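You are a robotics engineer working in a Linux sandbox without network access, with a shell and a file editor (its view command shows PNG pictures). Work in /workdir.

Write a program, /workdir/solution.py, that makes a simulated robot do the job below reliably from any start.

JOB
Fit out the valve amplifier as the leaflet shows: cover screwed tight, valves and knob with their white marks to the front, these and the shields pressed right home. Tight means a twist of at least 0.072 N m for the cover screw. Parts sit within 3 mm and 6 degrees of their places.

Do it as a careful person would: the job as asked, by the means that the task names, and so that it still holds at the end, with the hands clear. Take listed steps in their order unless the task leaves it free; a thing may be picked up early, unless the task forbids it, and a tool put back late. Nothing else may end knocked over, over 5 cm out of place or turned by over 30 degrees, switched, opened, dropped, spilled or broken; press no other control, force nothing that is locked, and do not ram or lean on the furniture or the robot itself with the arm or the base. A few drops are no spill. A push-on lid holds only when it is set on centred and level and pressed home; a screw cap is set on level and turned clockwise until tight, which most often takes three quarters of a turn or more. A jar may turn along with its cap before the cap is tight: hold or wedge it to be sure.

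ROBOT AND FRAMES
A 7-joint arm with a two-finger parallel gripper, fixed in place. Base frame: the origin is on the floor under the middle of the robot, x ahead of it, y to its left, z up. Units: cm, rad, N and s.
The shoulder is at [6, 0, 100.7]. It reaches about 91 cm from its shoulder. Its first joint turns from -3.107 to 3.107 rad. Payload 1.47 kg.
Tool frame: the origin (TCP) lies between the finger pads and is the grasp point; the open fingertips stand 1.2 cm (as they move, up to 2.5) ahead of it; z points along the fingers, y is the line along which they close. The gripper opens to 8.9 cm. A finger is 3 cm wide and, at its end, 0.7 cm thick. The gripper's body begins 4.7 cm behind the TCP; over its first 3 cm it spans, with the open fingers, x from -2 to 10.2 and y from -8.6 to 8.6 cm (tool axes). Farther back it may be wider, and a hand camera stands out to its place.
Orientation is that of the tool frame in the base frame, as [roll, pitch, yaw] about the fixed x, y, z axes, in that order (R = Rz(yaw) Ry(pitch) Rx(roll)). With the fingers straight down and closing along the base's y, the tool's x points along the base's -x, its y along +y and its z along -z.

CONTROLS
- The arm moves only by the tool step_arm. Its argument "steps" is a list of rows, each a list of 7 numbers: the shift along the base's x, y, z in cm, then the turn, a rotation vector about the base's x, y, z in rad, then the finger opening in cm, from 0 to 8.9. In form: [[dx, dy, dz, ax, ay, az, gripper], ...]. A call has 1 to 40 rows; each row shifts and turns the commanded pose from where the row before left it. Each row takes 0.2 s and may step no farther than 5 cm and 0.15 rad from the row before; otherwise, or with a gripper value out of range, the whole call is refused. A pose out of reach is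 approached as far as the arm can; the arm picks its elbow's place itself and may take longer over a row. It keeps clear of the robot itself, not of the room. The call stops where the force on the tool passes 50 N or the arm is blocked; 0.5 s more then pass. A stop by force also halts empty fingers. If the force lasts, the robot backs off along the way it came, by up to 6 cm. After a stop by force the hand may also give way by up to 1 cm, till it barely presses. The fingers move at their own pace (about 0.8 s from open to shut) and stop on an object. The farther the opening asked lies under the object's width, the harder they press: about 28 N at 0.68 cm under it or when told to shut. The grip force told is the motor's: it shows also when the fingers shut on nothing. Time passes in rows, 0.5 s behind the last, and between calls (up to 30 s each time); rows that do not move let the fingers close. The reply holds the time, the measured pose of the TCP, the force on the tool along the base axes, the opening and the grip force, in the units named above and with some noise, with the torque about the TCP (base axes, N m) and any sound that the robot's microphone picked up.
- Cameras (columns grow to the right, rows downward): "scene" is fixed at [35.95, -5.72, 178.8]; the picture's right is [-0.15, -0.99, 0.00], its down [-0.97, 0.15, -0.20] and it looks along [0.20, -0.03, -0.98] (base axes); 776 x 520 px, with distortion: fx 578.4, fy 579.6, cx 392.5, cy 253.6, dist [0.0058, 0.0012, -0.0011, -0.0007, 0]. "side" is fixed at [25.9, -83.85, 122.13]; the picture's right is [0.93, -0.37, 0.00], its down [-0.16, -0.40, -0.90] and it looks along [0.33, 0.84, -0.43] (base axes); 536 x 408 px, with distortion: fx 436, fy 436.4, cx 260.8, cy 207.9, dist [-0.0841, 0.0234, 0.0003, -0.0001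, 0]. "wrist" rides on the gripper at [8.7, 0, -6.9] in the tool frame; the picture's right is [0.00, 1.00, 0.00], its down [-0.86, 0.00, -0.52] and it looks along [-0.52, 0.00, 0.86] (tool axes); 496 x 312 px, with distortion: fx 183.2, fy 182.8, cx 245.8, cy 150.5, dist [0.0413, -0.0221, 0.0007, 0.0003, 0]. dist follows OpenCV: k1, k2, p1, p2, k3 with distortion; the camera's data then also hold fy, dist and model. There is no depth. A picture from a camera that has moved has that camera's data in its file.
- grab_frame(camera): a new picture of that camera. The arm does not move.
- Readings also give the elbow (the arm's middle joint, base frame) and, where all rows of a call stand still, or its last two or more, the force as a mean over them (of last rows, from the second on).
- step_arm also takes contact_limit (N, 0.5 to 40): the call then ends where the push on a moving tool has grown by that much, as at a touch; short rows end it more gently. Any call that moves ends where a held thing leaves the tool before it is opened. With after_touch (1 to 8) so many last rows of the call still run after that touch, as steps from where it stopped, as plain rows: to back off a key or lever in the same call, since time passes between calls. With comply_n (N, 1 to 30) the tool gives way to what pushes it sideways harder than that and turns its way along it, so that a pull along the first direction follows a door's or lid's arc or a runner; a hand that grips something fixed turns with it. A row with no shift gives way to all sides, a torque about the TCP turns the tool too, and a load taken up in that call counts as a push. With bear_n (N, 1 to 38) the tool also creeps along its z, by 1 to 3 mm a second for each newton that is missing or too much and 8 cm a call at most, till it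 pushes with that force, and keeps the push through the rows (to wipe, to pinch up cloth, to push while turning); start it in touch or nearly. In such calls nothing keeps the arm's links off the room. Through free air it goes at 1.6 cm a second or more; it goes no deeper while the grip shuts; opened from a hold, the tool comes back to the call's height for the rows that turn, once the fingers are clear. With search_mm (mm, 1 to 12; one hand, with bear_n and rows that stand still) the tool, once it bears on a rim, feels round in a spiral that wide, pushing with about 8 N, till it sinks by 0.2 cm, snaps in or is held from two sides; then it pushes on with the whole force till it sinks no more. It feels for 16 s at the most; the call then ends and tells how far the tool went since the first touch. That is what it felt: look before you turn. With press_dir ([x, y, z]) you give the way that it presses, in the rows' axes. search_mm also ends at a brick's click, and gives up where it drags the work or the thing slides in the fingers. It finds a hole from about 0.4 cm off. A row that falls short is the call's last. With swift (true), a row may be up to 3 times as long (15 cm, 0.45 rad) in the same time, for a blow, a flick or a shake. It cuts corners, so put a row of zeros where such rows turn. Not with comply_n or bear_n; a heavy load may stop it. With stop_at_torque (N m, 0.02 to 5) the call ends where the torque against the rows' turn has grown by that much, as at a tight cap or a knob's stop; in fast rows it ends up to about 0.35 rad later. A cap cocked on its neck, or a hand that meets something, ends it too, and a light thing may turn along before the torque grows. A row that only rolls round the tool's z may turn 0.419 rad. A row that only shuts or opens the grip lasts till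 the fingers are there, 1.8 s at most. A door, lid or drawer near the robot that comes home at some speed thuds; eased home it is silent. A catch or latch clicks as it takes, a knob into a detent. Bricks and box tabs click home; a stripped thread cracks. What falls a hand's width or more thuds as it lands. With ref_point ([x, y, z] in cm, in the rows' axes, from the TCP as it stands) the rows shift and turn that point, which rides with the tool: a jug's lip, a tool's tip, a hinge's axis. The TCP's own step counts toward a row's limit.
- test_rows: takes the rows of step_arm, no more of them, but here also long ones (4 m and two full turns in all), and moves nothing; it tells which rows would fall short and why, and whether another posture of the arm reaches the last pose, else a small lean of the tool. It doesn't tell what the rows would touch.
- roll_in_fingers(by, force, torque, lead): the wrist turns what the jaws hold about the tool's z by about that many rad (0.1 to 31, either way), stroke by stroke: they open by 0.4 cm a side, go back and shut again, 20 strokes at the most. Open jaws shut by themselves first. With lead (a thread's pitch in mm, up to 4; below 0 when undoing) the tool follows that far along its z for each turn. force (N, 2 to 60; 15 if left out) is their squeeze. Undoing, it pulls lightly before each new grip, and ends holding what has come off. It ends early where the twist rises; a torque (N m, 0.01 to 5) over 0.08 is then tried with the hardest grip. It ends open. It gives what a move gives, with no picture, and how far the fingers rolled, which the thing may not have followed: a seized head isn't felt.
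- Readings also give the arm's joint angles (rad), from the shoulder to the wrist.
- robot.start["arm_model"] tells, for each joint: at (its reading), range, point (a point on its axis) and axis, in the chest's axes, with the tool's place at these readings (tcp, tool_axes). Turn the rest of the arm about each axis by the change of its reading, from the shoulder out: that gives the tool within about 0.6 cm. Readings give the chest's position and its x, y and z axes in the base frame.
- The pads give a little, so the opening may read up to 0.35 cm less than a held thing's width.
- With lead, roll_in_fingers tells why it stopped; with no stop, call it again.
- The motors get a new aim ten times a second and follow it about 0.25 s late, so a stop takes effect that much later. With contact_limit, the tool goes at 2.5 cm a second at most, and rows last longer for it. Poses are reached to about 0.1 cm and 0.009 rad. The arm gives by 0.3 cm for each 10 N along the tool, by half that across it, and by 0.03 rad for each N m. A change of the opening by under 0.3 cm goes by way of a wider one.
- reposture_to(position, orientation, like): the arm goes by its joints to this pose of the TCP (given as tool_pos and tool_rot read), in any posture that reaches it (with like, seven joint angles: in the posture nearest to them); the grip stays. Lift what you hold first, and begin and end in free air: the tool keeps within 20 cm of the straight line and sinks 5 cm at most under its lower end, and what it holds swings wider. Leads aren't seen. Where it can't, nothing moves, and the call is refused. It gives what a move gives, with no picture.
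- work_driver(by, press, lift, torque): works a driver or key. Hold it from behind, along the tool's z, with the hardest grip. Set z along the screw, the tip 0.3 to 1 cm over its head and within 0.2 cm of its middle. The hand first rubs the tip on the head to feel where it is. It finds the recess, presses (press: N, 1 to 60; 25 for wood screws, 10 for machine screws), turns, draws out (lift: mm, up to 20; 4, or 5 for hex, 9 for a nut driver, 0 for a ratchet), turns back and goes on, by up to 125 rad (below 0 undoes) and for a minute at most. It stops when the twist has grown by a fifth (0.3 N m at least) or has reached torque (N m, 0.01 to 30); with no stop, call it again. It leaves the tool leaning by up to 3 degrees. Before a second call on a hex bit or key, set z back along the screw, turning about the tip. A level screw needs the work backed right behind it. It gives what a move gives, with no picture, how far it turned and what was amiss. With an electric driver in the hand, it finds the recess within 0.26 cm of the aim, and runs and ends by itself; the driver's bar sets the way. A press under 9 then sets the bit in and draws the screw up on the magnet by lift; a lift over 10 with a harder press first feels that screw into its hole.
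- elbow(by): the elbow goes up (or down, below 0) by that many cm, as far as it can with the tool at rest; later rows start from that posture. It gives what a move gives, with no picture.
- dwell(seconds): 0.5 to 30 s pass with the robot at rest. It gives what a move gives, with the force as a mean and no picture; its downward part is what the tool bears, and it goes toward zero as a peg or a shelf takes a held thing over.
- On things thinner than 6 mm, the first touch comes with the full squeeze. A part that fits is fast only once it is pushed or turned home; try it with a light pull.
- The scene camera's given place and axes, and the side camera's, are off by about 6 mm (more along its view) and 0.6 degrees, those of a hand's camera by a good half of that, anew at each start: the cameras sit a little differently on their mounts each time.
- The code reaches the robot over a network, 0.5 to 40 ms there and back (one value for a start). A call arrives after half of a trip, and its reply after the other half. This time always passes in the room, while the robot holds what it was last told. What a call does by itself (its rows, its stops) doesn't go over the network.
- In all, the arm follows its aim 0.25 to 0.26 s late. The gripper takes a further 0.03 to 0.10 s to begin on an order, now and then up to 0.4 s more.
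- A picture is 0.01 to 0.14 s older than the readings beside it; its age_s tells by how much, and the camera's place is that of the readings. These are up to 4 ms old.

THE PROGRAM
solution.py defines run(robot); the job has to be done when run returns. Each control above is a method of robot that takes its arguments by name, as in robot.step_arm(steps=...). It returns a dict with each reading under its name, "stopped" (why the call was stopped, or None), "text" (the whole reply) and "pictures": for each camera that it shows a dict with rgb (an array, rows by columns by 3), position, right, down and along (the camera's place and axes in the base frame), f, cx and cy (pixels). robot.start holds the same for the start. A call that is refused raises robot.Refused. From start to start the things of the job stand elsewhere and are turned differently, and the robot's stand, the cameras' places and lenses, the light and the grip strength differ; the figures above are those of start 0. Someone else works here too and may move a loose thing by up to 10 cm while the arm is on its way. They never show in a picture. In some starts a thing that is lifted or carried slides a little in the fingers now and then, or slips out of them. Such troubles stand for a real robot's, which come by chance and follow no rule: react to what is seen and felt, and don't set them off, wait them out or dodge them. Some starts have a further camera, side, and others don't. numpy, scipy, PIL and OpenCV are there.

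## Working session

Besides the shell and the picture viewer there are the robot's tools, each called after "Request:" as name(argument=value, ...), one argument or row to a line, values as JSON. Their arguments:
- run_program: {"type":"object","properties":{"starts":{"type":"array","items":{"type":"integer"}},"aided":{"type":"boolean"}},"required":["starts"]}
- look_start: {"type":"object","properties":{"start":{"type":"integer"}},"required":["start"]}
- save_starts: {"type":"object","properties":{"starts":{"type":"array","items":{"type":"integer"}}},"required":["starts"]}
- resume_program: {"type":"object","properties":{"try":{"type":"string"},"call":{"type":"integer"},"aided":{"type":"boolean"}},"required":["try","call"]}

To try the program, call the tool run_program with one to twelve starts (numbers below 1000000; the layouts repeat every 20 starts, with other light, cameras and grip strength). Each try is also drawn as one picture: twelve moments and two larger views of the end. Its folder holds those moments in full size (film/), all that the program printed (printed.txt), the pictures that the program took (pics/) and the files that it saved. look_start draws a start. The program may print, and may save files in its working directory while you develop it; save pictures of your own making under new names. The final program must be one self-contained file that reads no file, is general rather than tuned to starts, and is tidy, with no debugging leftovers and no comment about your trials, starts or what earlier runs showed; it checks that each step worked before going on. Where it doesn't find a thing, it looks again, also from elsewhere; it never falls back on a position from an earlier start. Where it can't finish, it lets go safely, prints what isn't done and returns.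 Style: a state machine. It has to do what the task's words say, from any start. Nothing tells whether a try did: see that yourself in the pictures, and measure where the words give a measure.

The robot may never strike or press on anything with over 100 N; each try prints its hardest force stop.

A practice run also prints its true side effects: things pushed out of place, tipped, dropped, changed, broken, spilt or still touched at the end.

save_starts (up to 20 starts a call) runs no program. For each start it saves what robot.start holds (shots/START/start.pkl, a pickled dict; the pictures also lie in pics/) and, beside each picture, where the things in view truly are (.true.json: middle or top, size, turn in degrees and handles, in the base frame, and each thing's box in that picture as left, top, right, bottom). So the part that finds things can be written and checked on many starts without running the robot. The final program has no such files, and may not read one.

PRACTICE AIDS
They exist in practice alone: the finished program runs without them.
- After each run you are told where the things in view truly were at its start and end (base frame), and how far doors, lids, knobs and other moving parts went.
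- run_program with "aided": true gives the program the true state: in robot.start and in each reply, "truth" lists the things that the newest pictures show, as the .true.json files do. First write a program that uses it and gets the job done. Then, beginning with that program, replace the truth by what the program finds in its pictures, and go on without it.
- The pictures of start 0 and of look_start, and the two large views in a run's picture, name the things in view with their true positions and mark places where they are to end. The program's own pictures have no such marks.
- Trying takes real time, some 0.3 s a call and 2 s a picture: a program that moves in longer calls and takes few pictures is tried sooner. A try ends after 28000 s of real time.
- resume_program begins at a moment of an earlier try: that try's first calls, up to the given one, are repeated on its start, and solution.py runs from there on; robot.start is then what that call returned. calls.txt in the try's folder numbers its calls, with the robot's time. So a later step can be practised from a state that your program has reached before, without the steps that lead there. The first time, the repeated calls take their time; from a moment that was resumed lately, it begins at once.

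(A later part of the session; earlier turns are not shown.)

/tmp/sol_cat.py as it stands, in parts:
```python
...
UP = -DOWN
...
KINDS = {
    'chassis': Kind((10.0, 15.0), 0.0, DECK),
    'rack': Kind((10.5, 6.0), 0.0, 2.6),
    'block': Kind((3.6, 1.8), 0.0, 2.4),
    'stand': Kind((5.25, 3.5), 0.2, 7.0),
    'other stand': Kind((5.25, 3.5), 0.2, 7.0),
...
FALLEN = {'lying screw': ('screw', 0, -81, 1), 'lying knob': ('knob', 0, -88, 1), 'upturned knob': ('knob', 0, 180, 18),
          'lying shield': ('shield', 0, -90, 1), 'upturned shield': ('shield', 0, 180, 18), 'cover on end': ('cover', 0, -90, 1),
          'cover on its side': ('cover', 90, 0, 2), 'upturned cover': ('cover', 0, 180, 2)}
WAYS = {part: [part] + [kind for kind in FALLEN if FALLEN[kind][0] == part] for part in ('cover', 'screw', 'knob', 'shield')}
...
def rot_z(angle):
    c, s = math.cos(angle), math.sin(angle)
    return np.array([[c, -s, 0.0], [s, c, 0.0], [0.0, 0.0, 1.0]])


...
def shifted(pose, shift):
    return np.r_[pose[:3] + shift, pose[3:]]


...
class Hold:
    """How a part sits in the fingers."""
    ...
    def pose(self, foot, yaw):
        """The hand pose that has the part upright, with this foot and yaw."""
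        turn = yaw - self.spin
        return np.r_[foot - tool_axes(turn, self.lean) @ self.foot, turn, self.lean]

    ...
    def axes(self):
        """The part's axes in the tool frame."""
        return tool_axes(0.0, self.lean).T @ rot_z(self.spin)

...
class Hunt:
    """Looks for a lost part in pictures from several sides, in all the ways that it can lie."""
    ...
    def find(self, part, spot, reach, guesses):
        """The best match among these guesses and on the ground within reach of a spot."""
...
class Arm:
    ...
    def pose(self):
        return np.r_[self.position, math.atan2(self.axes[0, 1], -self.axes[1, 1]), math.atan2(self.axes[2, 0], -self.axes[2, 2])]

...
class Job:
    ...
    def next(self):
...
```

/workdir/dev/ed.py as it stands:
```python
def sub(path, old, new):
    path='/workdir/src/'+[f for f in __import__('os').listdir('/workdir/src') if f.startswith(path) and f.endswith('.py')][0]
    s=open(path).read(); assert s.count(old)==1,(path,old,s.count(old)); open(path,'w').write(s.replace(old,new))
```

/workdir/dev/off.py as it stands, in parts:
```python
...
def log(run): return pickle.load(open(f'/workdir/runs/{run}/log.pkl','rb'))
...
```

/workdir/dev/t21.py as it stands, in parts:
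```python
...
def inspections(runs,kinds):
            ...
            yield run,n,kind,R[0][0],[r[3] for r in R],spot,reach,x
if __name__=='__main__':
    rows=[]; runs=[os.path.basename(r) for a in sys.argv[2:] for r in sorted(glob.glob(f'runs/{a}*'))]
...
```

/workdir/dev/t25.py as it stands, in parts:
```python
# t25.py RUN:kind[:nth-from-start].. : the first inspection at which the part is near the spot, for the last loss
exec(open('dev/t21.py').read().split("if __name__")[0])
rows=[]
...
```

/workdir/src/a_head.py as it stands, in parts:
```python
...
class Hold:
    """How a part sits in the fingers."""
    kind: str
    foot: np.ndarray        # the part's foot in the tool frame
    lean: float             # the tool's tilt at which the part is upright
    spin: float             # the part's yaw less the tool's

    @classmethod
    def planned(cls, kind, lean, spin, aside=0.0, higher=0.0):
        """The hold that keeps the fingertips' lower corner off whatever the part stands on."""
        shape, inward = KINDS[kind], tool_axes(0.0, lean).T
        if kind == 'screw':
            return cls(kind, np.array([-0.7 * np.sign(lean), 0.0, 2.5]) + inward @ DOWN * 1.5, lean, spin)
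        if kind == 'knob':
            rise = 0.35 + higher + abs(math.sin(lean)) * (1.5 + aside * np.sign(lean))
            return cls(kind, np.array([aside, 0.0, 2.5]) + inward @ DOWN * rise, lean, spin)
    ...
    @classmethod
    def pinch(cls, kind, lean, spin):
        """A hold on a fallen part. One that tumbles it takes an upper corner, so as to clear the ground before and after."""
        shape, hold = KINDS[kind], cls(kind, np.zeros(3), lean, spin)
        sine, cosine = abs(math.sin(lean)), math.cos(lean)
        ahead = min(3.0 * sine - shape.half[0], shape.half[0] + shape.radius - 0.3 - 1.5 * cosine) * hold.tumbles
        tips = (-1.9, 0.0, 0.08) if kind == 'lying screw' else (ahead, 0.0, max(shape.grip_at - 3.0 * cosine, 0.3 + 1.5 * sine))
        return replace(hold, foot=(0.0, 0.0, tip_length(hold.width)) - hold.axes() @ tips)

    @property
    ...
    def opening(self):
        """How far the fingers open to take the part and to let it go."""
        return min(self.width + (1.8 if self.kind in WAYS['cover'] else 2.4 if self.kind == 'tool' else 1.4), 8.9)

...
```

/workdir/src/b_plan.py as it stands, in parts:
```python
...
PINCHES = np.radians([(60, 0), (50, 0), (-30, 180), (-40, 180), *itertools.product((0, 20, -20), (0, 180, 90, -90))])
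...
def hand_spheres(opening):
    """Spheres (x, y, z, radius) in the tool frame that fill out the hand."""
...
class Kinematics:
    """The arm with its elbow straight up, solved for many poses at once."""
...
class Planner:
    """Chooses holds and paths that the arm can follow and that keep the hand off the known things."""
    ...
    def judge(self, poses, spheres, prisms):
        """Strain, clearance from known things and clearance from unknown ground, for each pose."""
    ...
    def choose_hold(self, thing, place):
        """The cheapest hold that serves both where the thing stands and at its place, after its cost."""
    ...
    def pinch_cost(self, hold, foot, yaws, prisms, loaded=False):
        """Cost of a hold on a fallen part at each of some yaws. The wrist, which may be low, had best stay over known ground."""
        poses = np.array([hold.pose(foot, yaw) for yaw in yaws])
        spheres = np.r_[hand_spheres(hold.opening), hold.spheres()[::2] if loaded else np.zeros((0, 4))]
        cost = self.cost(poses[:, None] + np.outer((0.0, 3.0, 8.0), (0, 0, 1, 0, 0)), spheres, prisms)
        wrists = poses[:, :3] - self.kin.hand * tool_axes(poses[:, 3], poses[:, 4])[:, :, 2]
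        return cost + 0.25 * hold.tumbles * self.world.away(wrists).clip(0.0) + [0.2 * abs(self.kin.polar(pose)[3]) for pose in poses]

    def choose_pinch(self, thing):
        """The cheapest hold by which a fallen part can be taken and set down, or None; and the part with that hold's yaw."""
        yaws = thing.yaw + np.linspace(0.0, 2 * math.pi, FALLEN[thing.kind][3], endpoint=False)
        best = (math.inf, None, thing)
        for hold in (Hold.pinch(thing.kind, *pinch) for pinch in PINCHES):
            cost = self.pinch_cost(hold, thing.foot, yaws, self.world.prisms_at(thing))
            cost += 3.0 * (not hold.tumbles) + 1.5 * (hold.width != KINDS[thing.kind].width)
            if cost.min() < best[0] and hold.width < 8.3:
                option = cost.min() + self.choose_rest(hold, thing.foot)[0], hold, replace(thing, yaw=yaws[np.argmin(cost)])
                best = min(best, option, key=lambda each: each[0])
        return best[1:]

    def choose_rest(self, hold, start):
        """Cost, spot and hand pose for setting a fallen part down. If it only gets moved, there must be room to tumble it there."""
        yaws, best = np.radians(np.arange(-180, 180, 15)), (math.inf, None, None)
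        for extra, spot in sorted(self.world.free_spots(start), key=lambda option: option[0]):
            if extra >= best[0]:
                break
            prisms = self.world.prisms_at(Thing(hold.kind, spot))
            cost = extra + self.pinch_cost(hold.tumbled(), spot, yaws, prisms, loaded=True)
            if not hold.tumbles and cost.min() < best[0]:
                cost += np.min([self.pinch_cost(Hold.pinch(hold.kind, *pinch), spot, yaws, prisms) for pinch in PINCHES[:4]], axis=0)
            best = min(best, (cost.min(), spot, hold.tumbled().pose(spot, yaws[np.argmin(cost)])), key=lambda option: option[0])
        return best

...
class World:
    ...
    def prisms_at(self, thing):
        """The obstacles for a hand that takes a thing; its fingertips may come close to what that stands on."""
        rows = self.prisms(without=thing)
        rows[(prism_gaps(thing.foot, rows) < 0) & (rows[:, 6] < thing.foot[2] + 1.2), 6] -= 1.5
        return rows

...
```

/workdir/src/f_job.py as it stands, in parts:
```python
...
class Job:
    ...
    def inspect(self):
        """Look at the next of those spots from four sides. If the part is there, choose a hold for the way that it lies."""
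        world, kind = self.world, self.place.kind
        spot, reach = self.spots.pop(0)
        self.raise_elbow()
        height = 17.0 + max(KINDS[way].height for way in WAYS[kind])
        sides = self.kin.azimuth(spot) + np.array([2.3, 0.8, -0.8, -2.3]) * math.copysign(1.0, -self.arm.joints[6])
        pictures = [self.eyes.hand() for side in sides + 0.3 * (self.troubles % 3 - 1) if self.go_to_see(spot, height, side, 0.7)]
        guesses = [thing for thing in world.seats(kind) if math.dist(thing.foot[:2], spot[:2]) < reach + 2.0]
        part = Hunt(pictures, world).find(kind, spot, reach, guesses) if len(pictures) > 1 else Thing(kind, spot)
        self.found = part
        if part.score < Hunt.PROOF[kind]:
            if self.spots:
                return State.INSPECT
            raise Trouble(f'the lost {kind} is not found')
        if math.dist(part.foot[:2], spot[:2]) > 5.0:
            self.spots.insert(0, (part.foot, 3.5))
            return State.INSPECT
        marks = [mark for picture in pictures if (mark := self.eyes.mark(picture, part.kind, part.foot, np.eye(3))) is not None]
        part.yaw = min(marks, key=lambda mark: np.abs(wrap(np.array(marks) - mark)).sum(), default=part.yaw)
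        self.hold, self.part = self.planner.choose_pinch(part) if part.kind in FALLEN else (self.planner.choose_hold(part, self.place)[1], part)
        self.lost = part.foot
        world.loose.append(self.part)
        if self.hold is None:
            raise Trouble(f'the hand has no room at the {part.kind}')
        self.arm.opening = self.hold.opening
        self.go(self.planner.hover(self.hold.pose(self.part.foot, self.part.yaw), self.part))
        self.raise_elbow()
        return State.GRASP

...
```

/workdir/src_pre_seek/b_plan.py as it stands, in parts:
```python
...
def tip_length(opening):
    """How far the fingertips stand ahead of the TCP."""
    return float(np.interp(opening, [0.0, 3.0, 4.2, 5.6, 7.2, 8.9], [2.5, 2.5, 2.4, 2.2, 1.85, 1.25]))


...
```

```bash
cd /workdir; cat > /tmp/e.py <<'EOF'
exec(open('dev/ed.py').read())
sub('a','''    spin: float             # the part's yaw less the tool's
''','''    spin: float             # the part's yaw less the tool's
    snug: bool = False      # whether the fingers open only just wide enough
''')
sub('a','''    def pinch(cls, kind, lean, spin):
        """A hold on a fallen part. One that tumbles it takes an upper corner, so as to clear the ground before and after."""
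        shape, hold = KINDS[kind], cls(kind, np.zeros(3), lean, spin)
        sine, cosine = abs(math.sin(lean)), math.cos(lean)
        ahead = min(3.0 * sine - shape.half[0], shape.half[0] + shape.radius - 0.3 - 1.5 * cosine) * hold.tumbles
        tips = (-1.9, 0.0, 0.08) if kind == 'lying screw' else (ahead, 0.0, max(shape.grip_at - 3.0 * cosine, 0.3 + 1.5 * sine))
        return replace(hold, foot=(0.0, 0.0, tip_length(hold.width)) - hold.axes() @ tips)
''','''    def pinch(cls, kind, lean, spin, aside=0.0, snug=False):
        """A hold on a fallen part, aside of its middle by a share of what can be.

        One that tumbles the part takes an upper corner, so as to clear the ground before and after."""
        shape, hold = KINDS[kind], cls(kind, np.zeros(3), lean, spin, snug)
        sine, cosine, depth = abs(math.sin(lean)), math.cos(lean), 1.5 if snug and not hold.tumbles else 3.0
        tips = rot_z(-spin)[:, 0] * aside * (shape.half[0] + 0.3) + UP * max(shape.grip_at - depth * cosine, 0.3 + 1.5 * sine)
        if hold.tumbles:
            tips[0] = min(3.0 * sine - shape.half[0], shape.half[0] + shape.radius - 0.3 - 1.5 * cosine)
        return replace(hold, foot=(0.0, 0.0, tip_length(hold.width)) - hold.axes() @ tips)
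''')
sub('a','''        return min(self.width + (1.8 if self.kind in WAYS['cover'] else 2.4 if self.kind == 'tool' else 1.4), 8.9)''',
'''        slack = 0.7 if self.snug else 1.8 if self.kind in WAYS['cover'] else 2.4 if self.kind == 'tool' else 1.4
        return min(self.width + slack, 8.9)''')
s=open('src/b_plan.py').read()
a=s.index('    def choose_pinch(self, thing):'); b=s.index('    def choose_rest(self')
s=s[:a]+'''    def choose_pinch(self, thing):
        """The cheapest hold by which a fallen part can be taken and set down: cost, hold, and the part with that hold's yaw."""
        yaws = thing.yaw + np.linspace(0.0, 2 * math.pi, FALLEN[thing.kind][3], endpoint=False)
        prisms, options, best = self.world.prisms_at(thing), [], (math.inf, None, thing)
        for pinch, aside, snug in itertools.product(PINCHES, (0.0, 0.5, -0.5, 1.0, -1.0), (False, True)):
            hold = Hold.pinch(thing.kind, *pinch, aside, snug)
            by_ends = hold.width != KINDS[thing.kind].width
            if hold.width < 8.3 and not (aside and (hold.tumbles or by_ends)):
                cost = self.pinch_cost(hold, thing.foot, yaws, prisms) + 3.0 * (not hold.tumbles) + 1.5 * by_ends + abs(aside) + snug
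                options.append((cost.min(), hold, replace(thing, yaw=yaws[np.argmin(cost)])))
        for cost, hold, part in sorted(options, key=lambda option: option[0])[:10]:
            if cost + 0.5 < best[0]:
                best = min(best, (cost + self.choose_rest(hold, thing.foot)[0], hold, part), key=lambda option: option[0])
        return best

'''+s[b:]
open('src/b_plan.py','w').write(s)
sub('f',"self.hold, self.part = self.planner.choose_pinch(part) if part.kind in FALLEN else (self.planner.choose_hold(part, self.place)[1], part)",
"cost, self.hold, self.part = self.planner.choose_pinch(part) if part.kind in FALLEN else (*self.planner.choose_hold(part, self.place), part)")
EOF
python3 /tmp/e.py; cat > /tmp/t.py <<'EOF'
exec(open('dev/t21.py').read().split("if __name__")[0])
for run,kind,n0 in (('046_start166','shield',458),('046_start174','shield',717),('046_start160','cover',33),('046_start172','cover',26),('046_start166','knob',79),('045_start178','shield',234)):
    r=next(r for r in inspections([run],[kind]) if r[1]>=n0)
    _,n,kind,w,Ps,spot,reach,x=r; f=Hunt(Ps,w).find(kind,spot,reach,[])
    pl=Planner(Kinematics(log(run)['start']),w); pr=w.prisms_at(f); t0=time.time(); c,h,p=pl.choose_pinch(f); print(run,f.kind,f.foot,round(math.degrees(f.yaw)),round(c,1),h,round(time.time()-t0,1))
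    if h:
        g=h.pose(p.foot,p.yaw); st,gap,unk,_=pl.judge(np.array([shifted(g,UP*z) for z in (0,1.5,3,5,8)]),hand_spheres(h.opening),pr); print('   gap',gap)
    print('   near',[(t.kind,t.foot) for t in w.loose if math.dist(t.foot,f.foot)<9])
EOF
python3 /tmp/t.py | sed 's/np.float64//g; s/array//g'
```

```text
046_start166 lying shield [ 43.4  -18.67  78.74] 132 26.5 Hold(kind='lying shield', foot=([-1.68, -0.  ,  4.58]), lean=(-0.5235987755982988), spin=(3.141592653589793), snug=True) 0.1
   gap [0.07 0.07 0.38 1.29 3.25]
   near []
046_start174 lying shield [ 53.57 -14.55  78.81] 134 6.8 Hold(kind='lying shield', foot=([-1.77,  0.  ,  3.91]), lean=(-0.3490658503988659), spin=(3.141592653589793), snug=False) 0.2
   gap [0.45 0.58 0.9  1.76 3.25]
   near []
046_start160 cover on its side [ 49.21 -33.21  72.95] 65 4.3 Hold(kind='cover on its side', foot=([-1.53, -0.  ,  6.61]), lean=(-0.5235987755982988), spin=(3.141592653589793), snug=False) 0.1
   gap [0.4  0.58 0.58 1.08 3.61]
   near [('shield', ([ 44.08, -31.21,  72.95])), ('shield', ([ 45.72, -41.49,  72.95])), ('knob', ([ 52.88, -27.74,  72.95]))]
046_start172 cover on its side [ 55.08 -32.48  72.94] -96 inf None 0.1
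   near [('shield', ([ 51.4 , -34.36,  72.94])), ('shield', ([ 50.43, -27.11,  72.94]))]
046_start166 lying knob [ 41.53 -29.92  72.94] -88 inf None 0.1
   near [('shield', ([ 37.57, -32.85,  72.94]))]
045_start178 lying shield [59.4   0.92 78.8 ] -73 9.2 Hold(kind='lying shield', foot=([0.  , 0.  , 1.83]), lean=(0.0), spin=(-1.5707963267948966), snug=False) 0.2
   gap [0.2  0.2  0.3  0.79 3.49]
   near []
```

```bash
cd /workdir; wc -l src/*; cat src/a_head.py
```

```text
   294 src/a_head.py
   445 src/b_plan.py
   248 src/c_see.py
   371 src/d_fit.py
   274 src/e_arm.py
   657 src/f_job.py
  2289 total
"""Fit out the valve amplifier: cover, two screws, knob, rectifier, driver valves, shields, power valves.

Units are cm, rad and N, in the robot's base frame. A hand pose is (x, y, z, yaw, tilt): the hand's camera
stands out toward yaw, and a positive tilt swings the fingers toward the camera's side. The chassis frame
has u toward its back and v toward its left; its front is -u.
"""
import itertools
import math
from dataclasses import dataclass, replace
from enum import Enum, auto

import cv2
import numpy as np
from scipy.optimize import least_squares
from scipy.spatial.transform import Rotation

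# ---------------------------------------------------------------------------------------------------- the kit

BENCH_Z = 73.0          # nominal height of the bench; the chassis fit measures it
DECK = 5.8              # top of the chassis over the bench
POST = 5.0              # top of the cover's posts over the deck
PIN = 1.5               # length of a valve's pins
SCREW_TWIST = 0.1       # N m at which the screwdriver is stopped, well over the 0.072 that counts as tight
GIVE = 0.03             # cm that the arm gives for each N along the tool
CAMERA_IN_TOOL = np.array([8.673, -0.008, -6.957])
DOWN = np.array([0.0, 0.0, -1.0])
UP = -DOWN


@dataclass(frozen=True)
class Kind:
    """Shape of a thing: an upright box with rounded corners, which is a cylinder when half is (0, 0)."""
    half: tuple
    radius: float
    height: float
    grip_at: float = 0.0    # height of the TCP over the thing's foot while it is held

    @property
    def width(self):
        return 2 * (self.half[1] + self.radius)


KINDS = {
    'chassis': Kind((10.0, 15.0), 0.0, DECK),
    'rack': Kind((10.5, 6.0), 0.0, 2.6),
    'block': Kind((3.6, 1.8), 0.0, 2.4),
    'stand': Kind((5.25, 3.5), 0.2, 7.0),
    'other stand': Kind((5.25, 3.5), 0.2, 7.0),
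    'tool': Kind((1.7, 1.7), 0.4, 22.0, 18.4),      # the blue electric screwdriver that the leaflet shows
    'other tool': Kind((1.7, 1.7), 0.6, 22.0),      # the yellow one of the kit next door
    'cover': Kind((5.0, 2.8), 0.0, 5.2, 4.2),
    'screw': Kind((0.0, 0.0), 0.45, 2.0, 4.0),
    'knob': Kind((0.0, 0.0), 1.4, 1.8, 2.85),
    'rectifier': Kind((0.0, 0.0), 1.8, 10.9, 8.2),
    'driver': Kind((0.0, 0.0), 1.5, 9.0, 6.6),
    'shield': Kind((0.0, 0.0), 2.1, 8.1, 7.0),
    'power': Kind((0.0, 0.0), 2.3, 12.7, 9.2),
    # Parts that have fallen over count as kinds of their own; grip_at is the highest level that the pads can pinch.
    'lying screw': Kind((1.0, 0.45), 0.0, 0.64),
    'lying knob': Kind((0.9, 1.4), 0.0, 2.7, 1.35),
    'upturned knob': Kind((0.0, 0.0), 1.4, 1.8, 1.8),
    'lying shield': Kind((4.05, 2.1), 0.0, 4.2, 2.1),
    'upturned shield': Kind((0.0, 0.0), 2.1, 8.1, 8.1),
    'cover on end': Kind((2.6, 2.8), 0.0, 10.0, 10.0),
    'cover on its side': Kind((5.0, 2.6), 0.0, 5.6, 5.6),
    'upturned cover': Kind((5.0, 2.8), 0.0, 5.2, 5.2),
}
# Which part that is, its turns about x and y in degrees, and at how many yaws a quarter turn about y brings it nearer upright.
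FALLEN = {'lying screw': ('screw', 0, -81, 1), 'lying knob': ('knob', 0, -88, 1), 'upturned knob': ('knob', 0, 180, 18),
          'lying shield': ('shield', 0, -90, 1), 'upturned shield': ('shield', 0, 180, 18), 'cover on end': ('cover', 0, -90, 1),
          'cover on its side': ('cover', 90, 0, 2), 'upturned cover': ('cover', 0, 180, 2)}
WAYS = {part: [part] + [kind for kind in FALLEN if FALLEN[kind][0] == part] for part in ('cover', 'screw', 'knob', 'shield')}
VALVES = ('rectifier', 'driver', 'power')
MARKED = VALVES + ('knob',)
# What a holder is stocked with: kind, u, v and height of its foot in the holder's frame.
HOLES = {'rack': (('rectifier', 4.0, -3.6, 1.1), ('driver', -4.0, -3.6, 1.1), ('driver', -8.0, 3.6, 1.1),
                  ('power', 0.0, 3.6, 1.1), ('power', 8.0, 3.6, 1.1)),
         'block': (('screw', -1.8, 0.0, 1.6), ('screw', 1.8, 0.0, 1.6)),
         'stand': (('tool', 0.0, 0.0, 0.6),), 'other stand': (('other tool', 0.0, 0.0, 0.6),)}
HOLDER = {kind: holder for holder, holes in HOLES.items() for kind, *_ in holes}
SUNK = {kind: KINDS[holder].height - foot for holder, holes in HOLES.items() for kind, _, _, foot in holes}
# What stands on the bare chassis: u, v, half sizes, radius, height over the deck.
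FIXTURES = ((6.6, 11.8, 3.0, 3.0, 0.0, 5.2), (6.6, -11.8, 3.0, 3.0, 0.0, 5.2), (6.6, 0.0, 2.4, 4.5, 0.0, POST),
            (-6.0, 6.8, 0.0, 0.0, 1.9, 1.3), (-6.0, -6.8, 0.0, 0.0, 1.9, 1.3), (-6.6, 0.0, 0.0, 0.0, 0.3, 1.5))
OPEN_DECK = ((-1.0, 1.5), (-0.5, 6.0), (-1.5, 11.0), (-6.0, 12.0))      # u and v of level spots on it, to both sides


@dataclass(frozen=True)
class Place:
    """Where a part belongs. Heights are those of the part's foot over the deck."""
    name: str
    kind: str
    u: float
    v: float
    home: float             # when it is fitted
    meet: float             # where it first meets its counterpart
    clear: float            # where it passes over all that stands at the place

    @property
    def turn(self):
        """Yaw of the fitted part in the chassis frame; None where any will do."""
        return math.pi if self.kind in MARKED else math.pi / 2 if self.kind == 'cover' else None


PLACES = (
    Place('cover', 'cover', 6.6, 0.0, 0.0, 0.0, POST),
    Place('right screw', 'screw', 6.6, -3.9, 4.1, 5.2, 5.2),
    Place('left screw', 'screw', 6.6, 3.9, 4.1, 5.2, 5.2),
    Place('knob', 'knob', -6.6, 0.0, 0.2, 1.5, 1.5),
    Place('rectifier', 'rectifier', -0.2, 0.0, -PIN, 0.0, 0.0),
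    Place('right driver valve', 'driver', -6.0, -6.8, -PIN, 0.0, 1.3),
    Place('left driver valve', 'driver', -6.0, 6.8, -PIN, 0.0, 1.3),
    Place('right shield', 'shield', -6.0, -6.8, 0.0, 1.3, 7.6),
    Place('left shield', 'shield', -6.0, 6.8, 0.0, 1.3, 7.6),
    Place('right power valve', 'power', -0.4, -11.8, -PIN, 0.0, 0.0),
    Place('left power valve', 'power', -0.4, 11.8, -PIN, 0.0, 0.0),
)
# Where the screwdriver's tip works.
HEADS = tuple(replace(place, kind='tool', home=5.42, meet=5.92, clear=6.1) for place in PLACES if place.kind == 'screw')


def way_back(name, kind):
    """The place of a part that goes back to where it stood; heights count from its foot there."""
    return Place(name, kind, 0.0, 0.0, 0.0, SUNK.get(kind, 0.0), SUNK.get(kind, 0.0))


STEPS = (*(('fit', place) for place in PLACES[:3]), *(('tighten', head) for head in HEADS),
         ('put back', way_back('screwdriver', 'tool')), *(('fit', place) for place in PLACES[3:]))


@dataclass(eq=False)
class Thing:
    """A thing on the bench. The yaw of a knob or a valve is the direction of its white mark."""
    kind: str
    foot: np.ndarray
    yaw: float = 0.0
    score: float = 0.0
    hole: tuple = None      # the holder's kind and the hole's number, for what stands in a holder

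    def is_like(self, other):
        return other is not None and self.kind == other.kind and math.dist(self.foot, other.foot) < 1.7

    def point(self, u, v, w=0.0):
        return self.foot + rot_z(self.yaw) @ [u, v, w]

    def prism(self):
        shape = KINDS[self.kind]
        return *self.foot[:2], self.yaw, *shape.half, shape.radius, self.foot[2] + shape.height


class Trouble(Exception):
    """A step did not work; the state machine decides what follows."""


class NoWay(Trouble):
    """A move cannot be planned, and was not begun."""


# --------------------------------------------------------------------------------------------------- geometry

def wrap(angle):
    return (angle + math.pi) % (2 * math.pi) - math.pi


def unit(v):
    return v / np.maximum(np.linalg.norm(v, axis=-1, keepdims=True), 1e-9)


def rot_z(angle):
    c, s = math.cos(angle), math.sin(angle)
    return np.array([[c, -s, 0.0], [s, c, 0.0], [0.0, 0.0, 1.0]])


def tool_axes(yaw, tilt):
    """Rotation matrices of the tool for one or many yaws and tilts."""
    yaw, tilt = np.broadcast_arrays(np.asarray(yaw, float), np.asarray(tilt, float))
    cy, sy, ct, st = np.cos(yaw), np.sin(yaw), np.cos(tilt), np.sin(tilt)
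    return np.stack([np.stack([cy * ct, sy, cy * st], -1), np.stack([sy * ct, -cy, sy * st], -1),
                     np.stack([st, 0 * st, -ct], -1)], -2)


def own_frame(kind):
    """The part that a kind is a way of lying of, with its foot and axes in that kind's frame."""
    part, *turn, _ = FALLEN.get(kind, (kind, 0, 0, 1))
    axes = Rotation.from_euler('xy', turn, degrees=True).as_matrix()
    return part, (UP * KINDS[kind].height - axes[:, 2] * KINDS[part].height) / 2, axes


def shifted(pose, shift):
    return np.r_[pose[:3] + shift, pose[3:]]


def tip_length(opening):
    """How far the fingertips stand ahead of the TCP."""
    return float(np.interp(opening, [0.0, 3.0, 4.2, 5.6, 7.2, 8.9], [2.5, 2.5, 2.4, 2.2, 1.85, 1.25]))


@dataclass
class Hold:
    """How a part sits in the fingers."""
    kind: str
    foot: np.ndarray        # the part's foot in the tool frame
    lean: float             # the tool's tilt at which the part is upright
    spin: float             # the part's yaw less the tool's
    snug: bool = False      # whether the fingers open only just wide enough

    @classmethod
    def planned(cls, kind, lean, spin, aside=0.0, higher=0.0):
        """The hold that keeps the fingertips' lower corner off whatever the part stands on."""
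        shape, inward = KINDS[kind], tool_axes(0.0, lean).T
        if kind == 'screw':
            return cls(kind, np.array([-0.7 * np.sign(lean), 0.0, 2.5]) + inward @ DOWN * 1.5, lean, spin)
        if kind == 'knob':
            rise = 0.35 + higher + abs(math.sin(lean)) * (1.5 + aside * np.sign(lean))
            return cls(kind, np.array([aside, 0.0, 2.5]) + inward @ DOWN * rise, lean, spin)
        return cls(kind, inward @ [aside, 0.0, -shape.grip_at - higher], lean, spin)

    @classmethod
    def pinch(cls, kind, lean, spin, aside=0.0, snug=False):
        """A hold on a fallen part, aside of its middle by a share of what can be.

        One that tumbles the part takes an upper corner, so as to clear the ground before and after."""
        shape, hold = KINDS[kind], cls(kind, np.zeros(3), lean, spin, snug)
        sine, cosine, depth = abs(math.sin(lean)), math.cos(lean), 1.5 if snug and not hold.tumbles else 3.0
        tips = rot_z(-spin)[:, 0] * aside * (shape.half[0] + 0.3) + UP * max(shape.grip_at - depth * cosine, 0.3 + 1.5 * sine)
        if hold.tumbles:
            tips[0] = min(3.0 * sine - shape.half[0], shape.half[0] + shape.radius - 0.3 - 1.5 * cosine)
        return replace(hold, foot=(0.0, 0.0, tip_length(hold.width)) - hold.axes() @ tips)

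    @property
    def width(self):
        """How far apart the pads are on the part. A fallen one may also be taken by its ends."""
        shape = KINDS[self.kind]
        return 2 * (shape.half[0] + shape.radius) if self.kind in FALLEN and abs(math.sin(self.spin)) > 0.7 else shape.width

    @property
    def opening(self):
        """How far the fingers open to take the part and to let it go."""
        slack = 0.7 if self.snug else 1.8 if self.kind in WAYS['cover'] else 2.4 if self.kind == 'tool' else 1.4
        return min(self.width + slack, 8.9)

    @property
    def tumbles(self):
        """Whether the hand leans enough to give a fallen part a quarter turn."""
        return abs(self.lean) > 0.45

    def tumbled(self):
        """This hold as it is when a fallen part is set down on its end, or else just as it lay."""
        shape = KINDS[self.kind]
        end = self.foot + self.axes() @ (shape.half[0] + shape.radius, 0.0, shape.height / 2)
        return replace(self, foot=end, lean=self.lean - math.copysign(math.pi / 2, self.lean)) if self.tumbles else self

    def pose(self, foot, yaw):
        """The hand pose that has the part upright, with this foot and yaw."""
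        turn = yaw - self.spin
        return np.r_[foot - tool_axes(turn, self.lean) @ self.foot, turn, self.lean]

    def moved(self, before, after):
        """This hold, shifted and tilted as the one before is into the one after."""
        return replace(self, foot=self.foot + after.foot - before.foot, lean=self.lean + after.lean - before.lean)

    def top(self):
        """The middle of the part's top in the tool frame."""
        return self.foot + self.axes()[:, 2] * KINDS[self.kind].height

    def bite(self):
        """How much of the part's height lies between the pads."""
        return KINDS[self.kind].height - (self.foot[2] - 2.5) / math.cos(self.lean)

    def axes(self):
        """The part's axes in the tool frame."""
        return tool_axes(0.0, self.lean).T @ rot_z(self.spin)

    def hidden_ahead(self, height):
        """How far ahead of the part a holder must stand, that far below it, to show past the part's top."""
        shape = KINDS[self.kind]
        ahead, _, below = tool_axes(0.0, self.lean) @ (self.top() - CAMERA_IN_TOOL) * (1, 1, -1)
        return max(12.0 + (ahead + shape.width / 2) / max(below, 1.0) * (shape.height + height - 7.0), 9.0)

    def spheres(self):
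        shape = KINDS[self.kind]
        if self.kind == 'cover':
            own = [(x, y, 1.4, 1.8) for x in (-3.7, -1.2, 1.2, 3.7) for y in (-1.5, 1.5)]
        elif self.kind in FALLEN:
            half = np.r_[np.add(shape.half, shape.radius), shape.height / 2]
            r = half.min()
            own = [(x, y, z + half[2], 1.25 * r) for x, y, z in itertools.product(*(np.linspace(r - h, h - r, 3) for h in half))]
        elif self.kind == 'tool':
            own = [(0.0, 0.0, z, 0.5) for z in (0.5, 2.0, 4.0, 6.0)] + [(0.0, 0.0, z, 2.6) for z in (10.0, 13.0, 16.0, 19.0, 20.5)]
        else:
            r = min(shape.radius, 1.2)
            own = [(0.0, 0.0, r, r)] + [(0.0, 0.0, z, shape.radius) for z in np.arange(3.0, shape.height - 1, 2.0)]
        own = np.array(own)
        return np.c_[own[:, :3] @ self.axes().T + self.foot, own[:, 3]]
```

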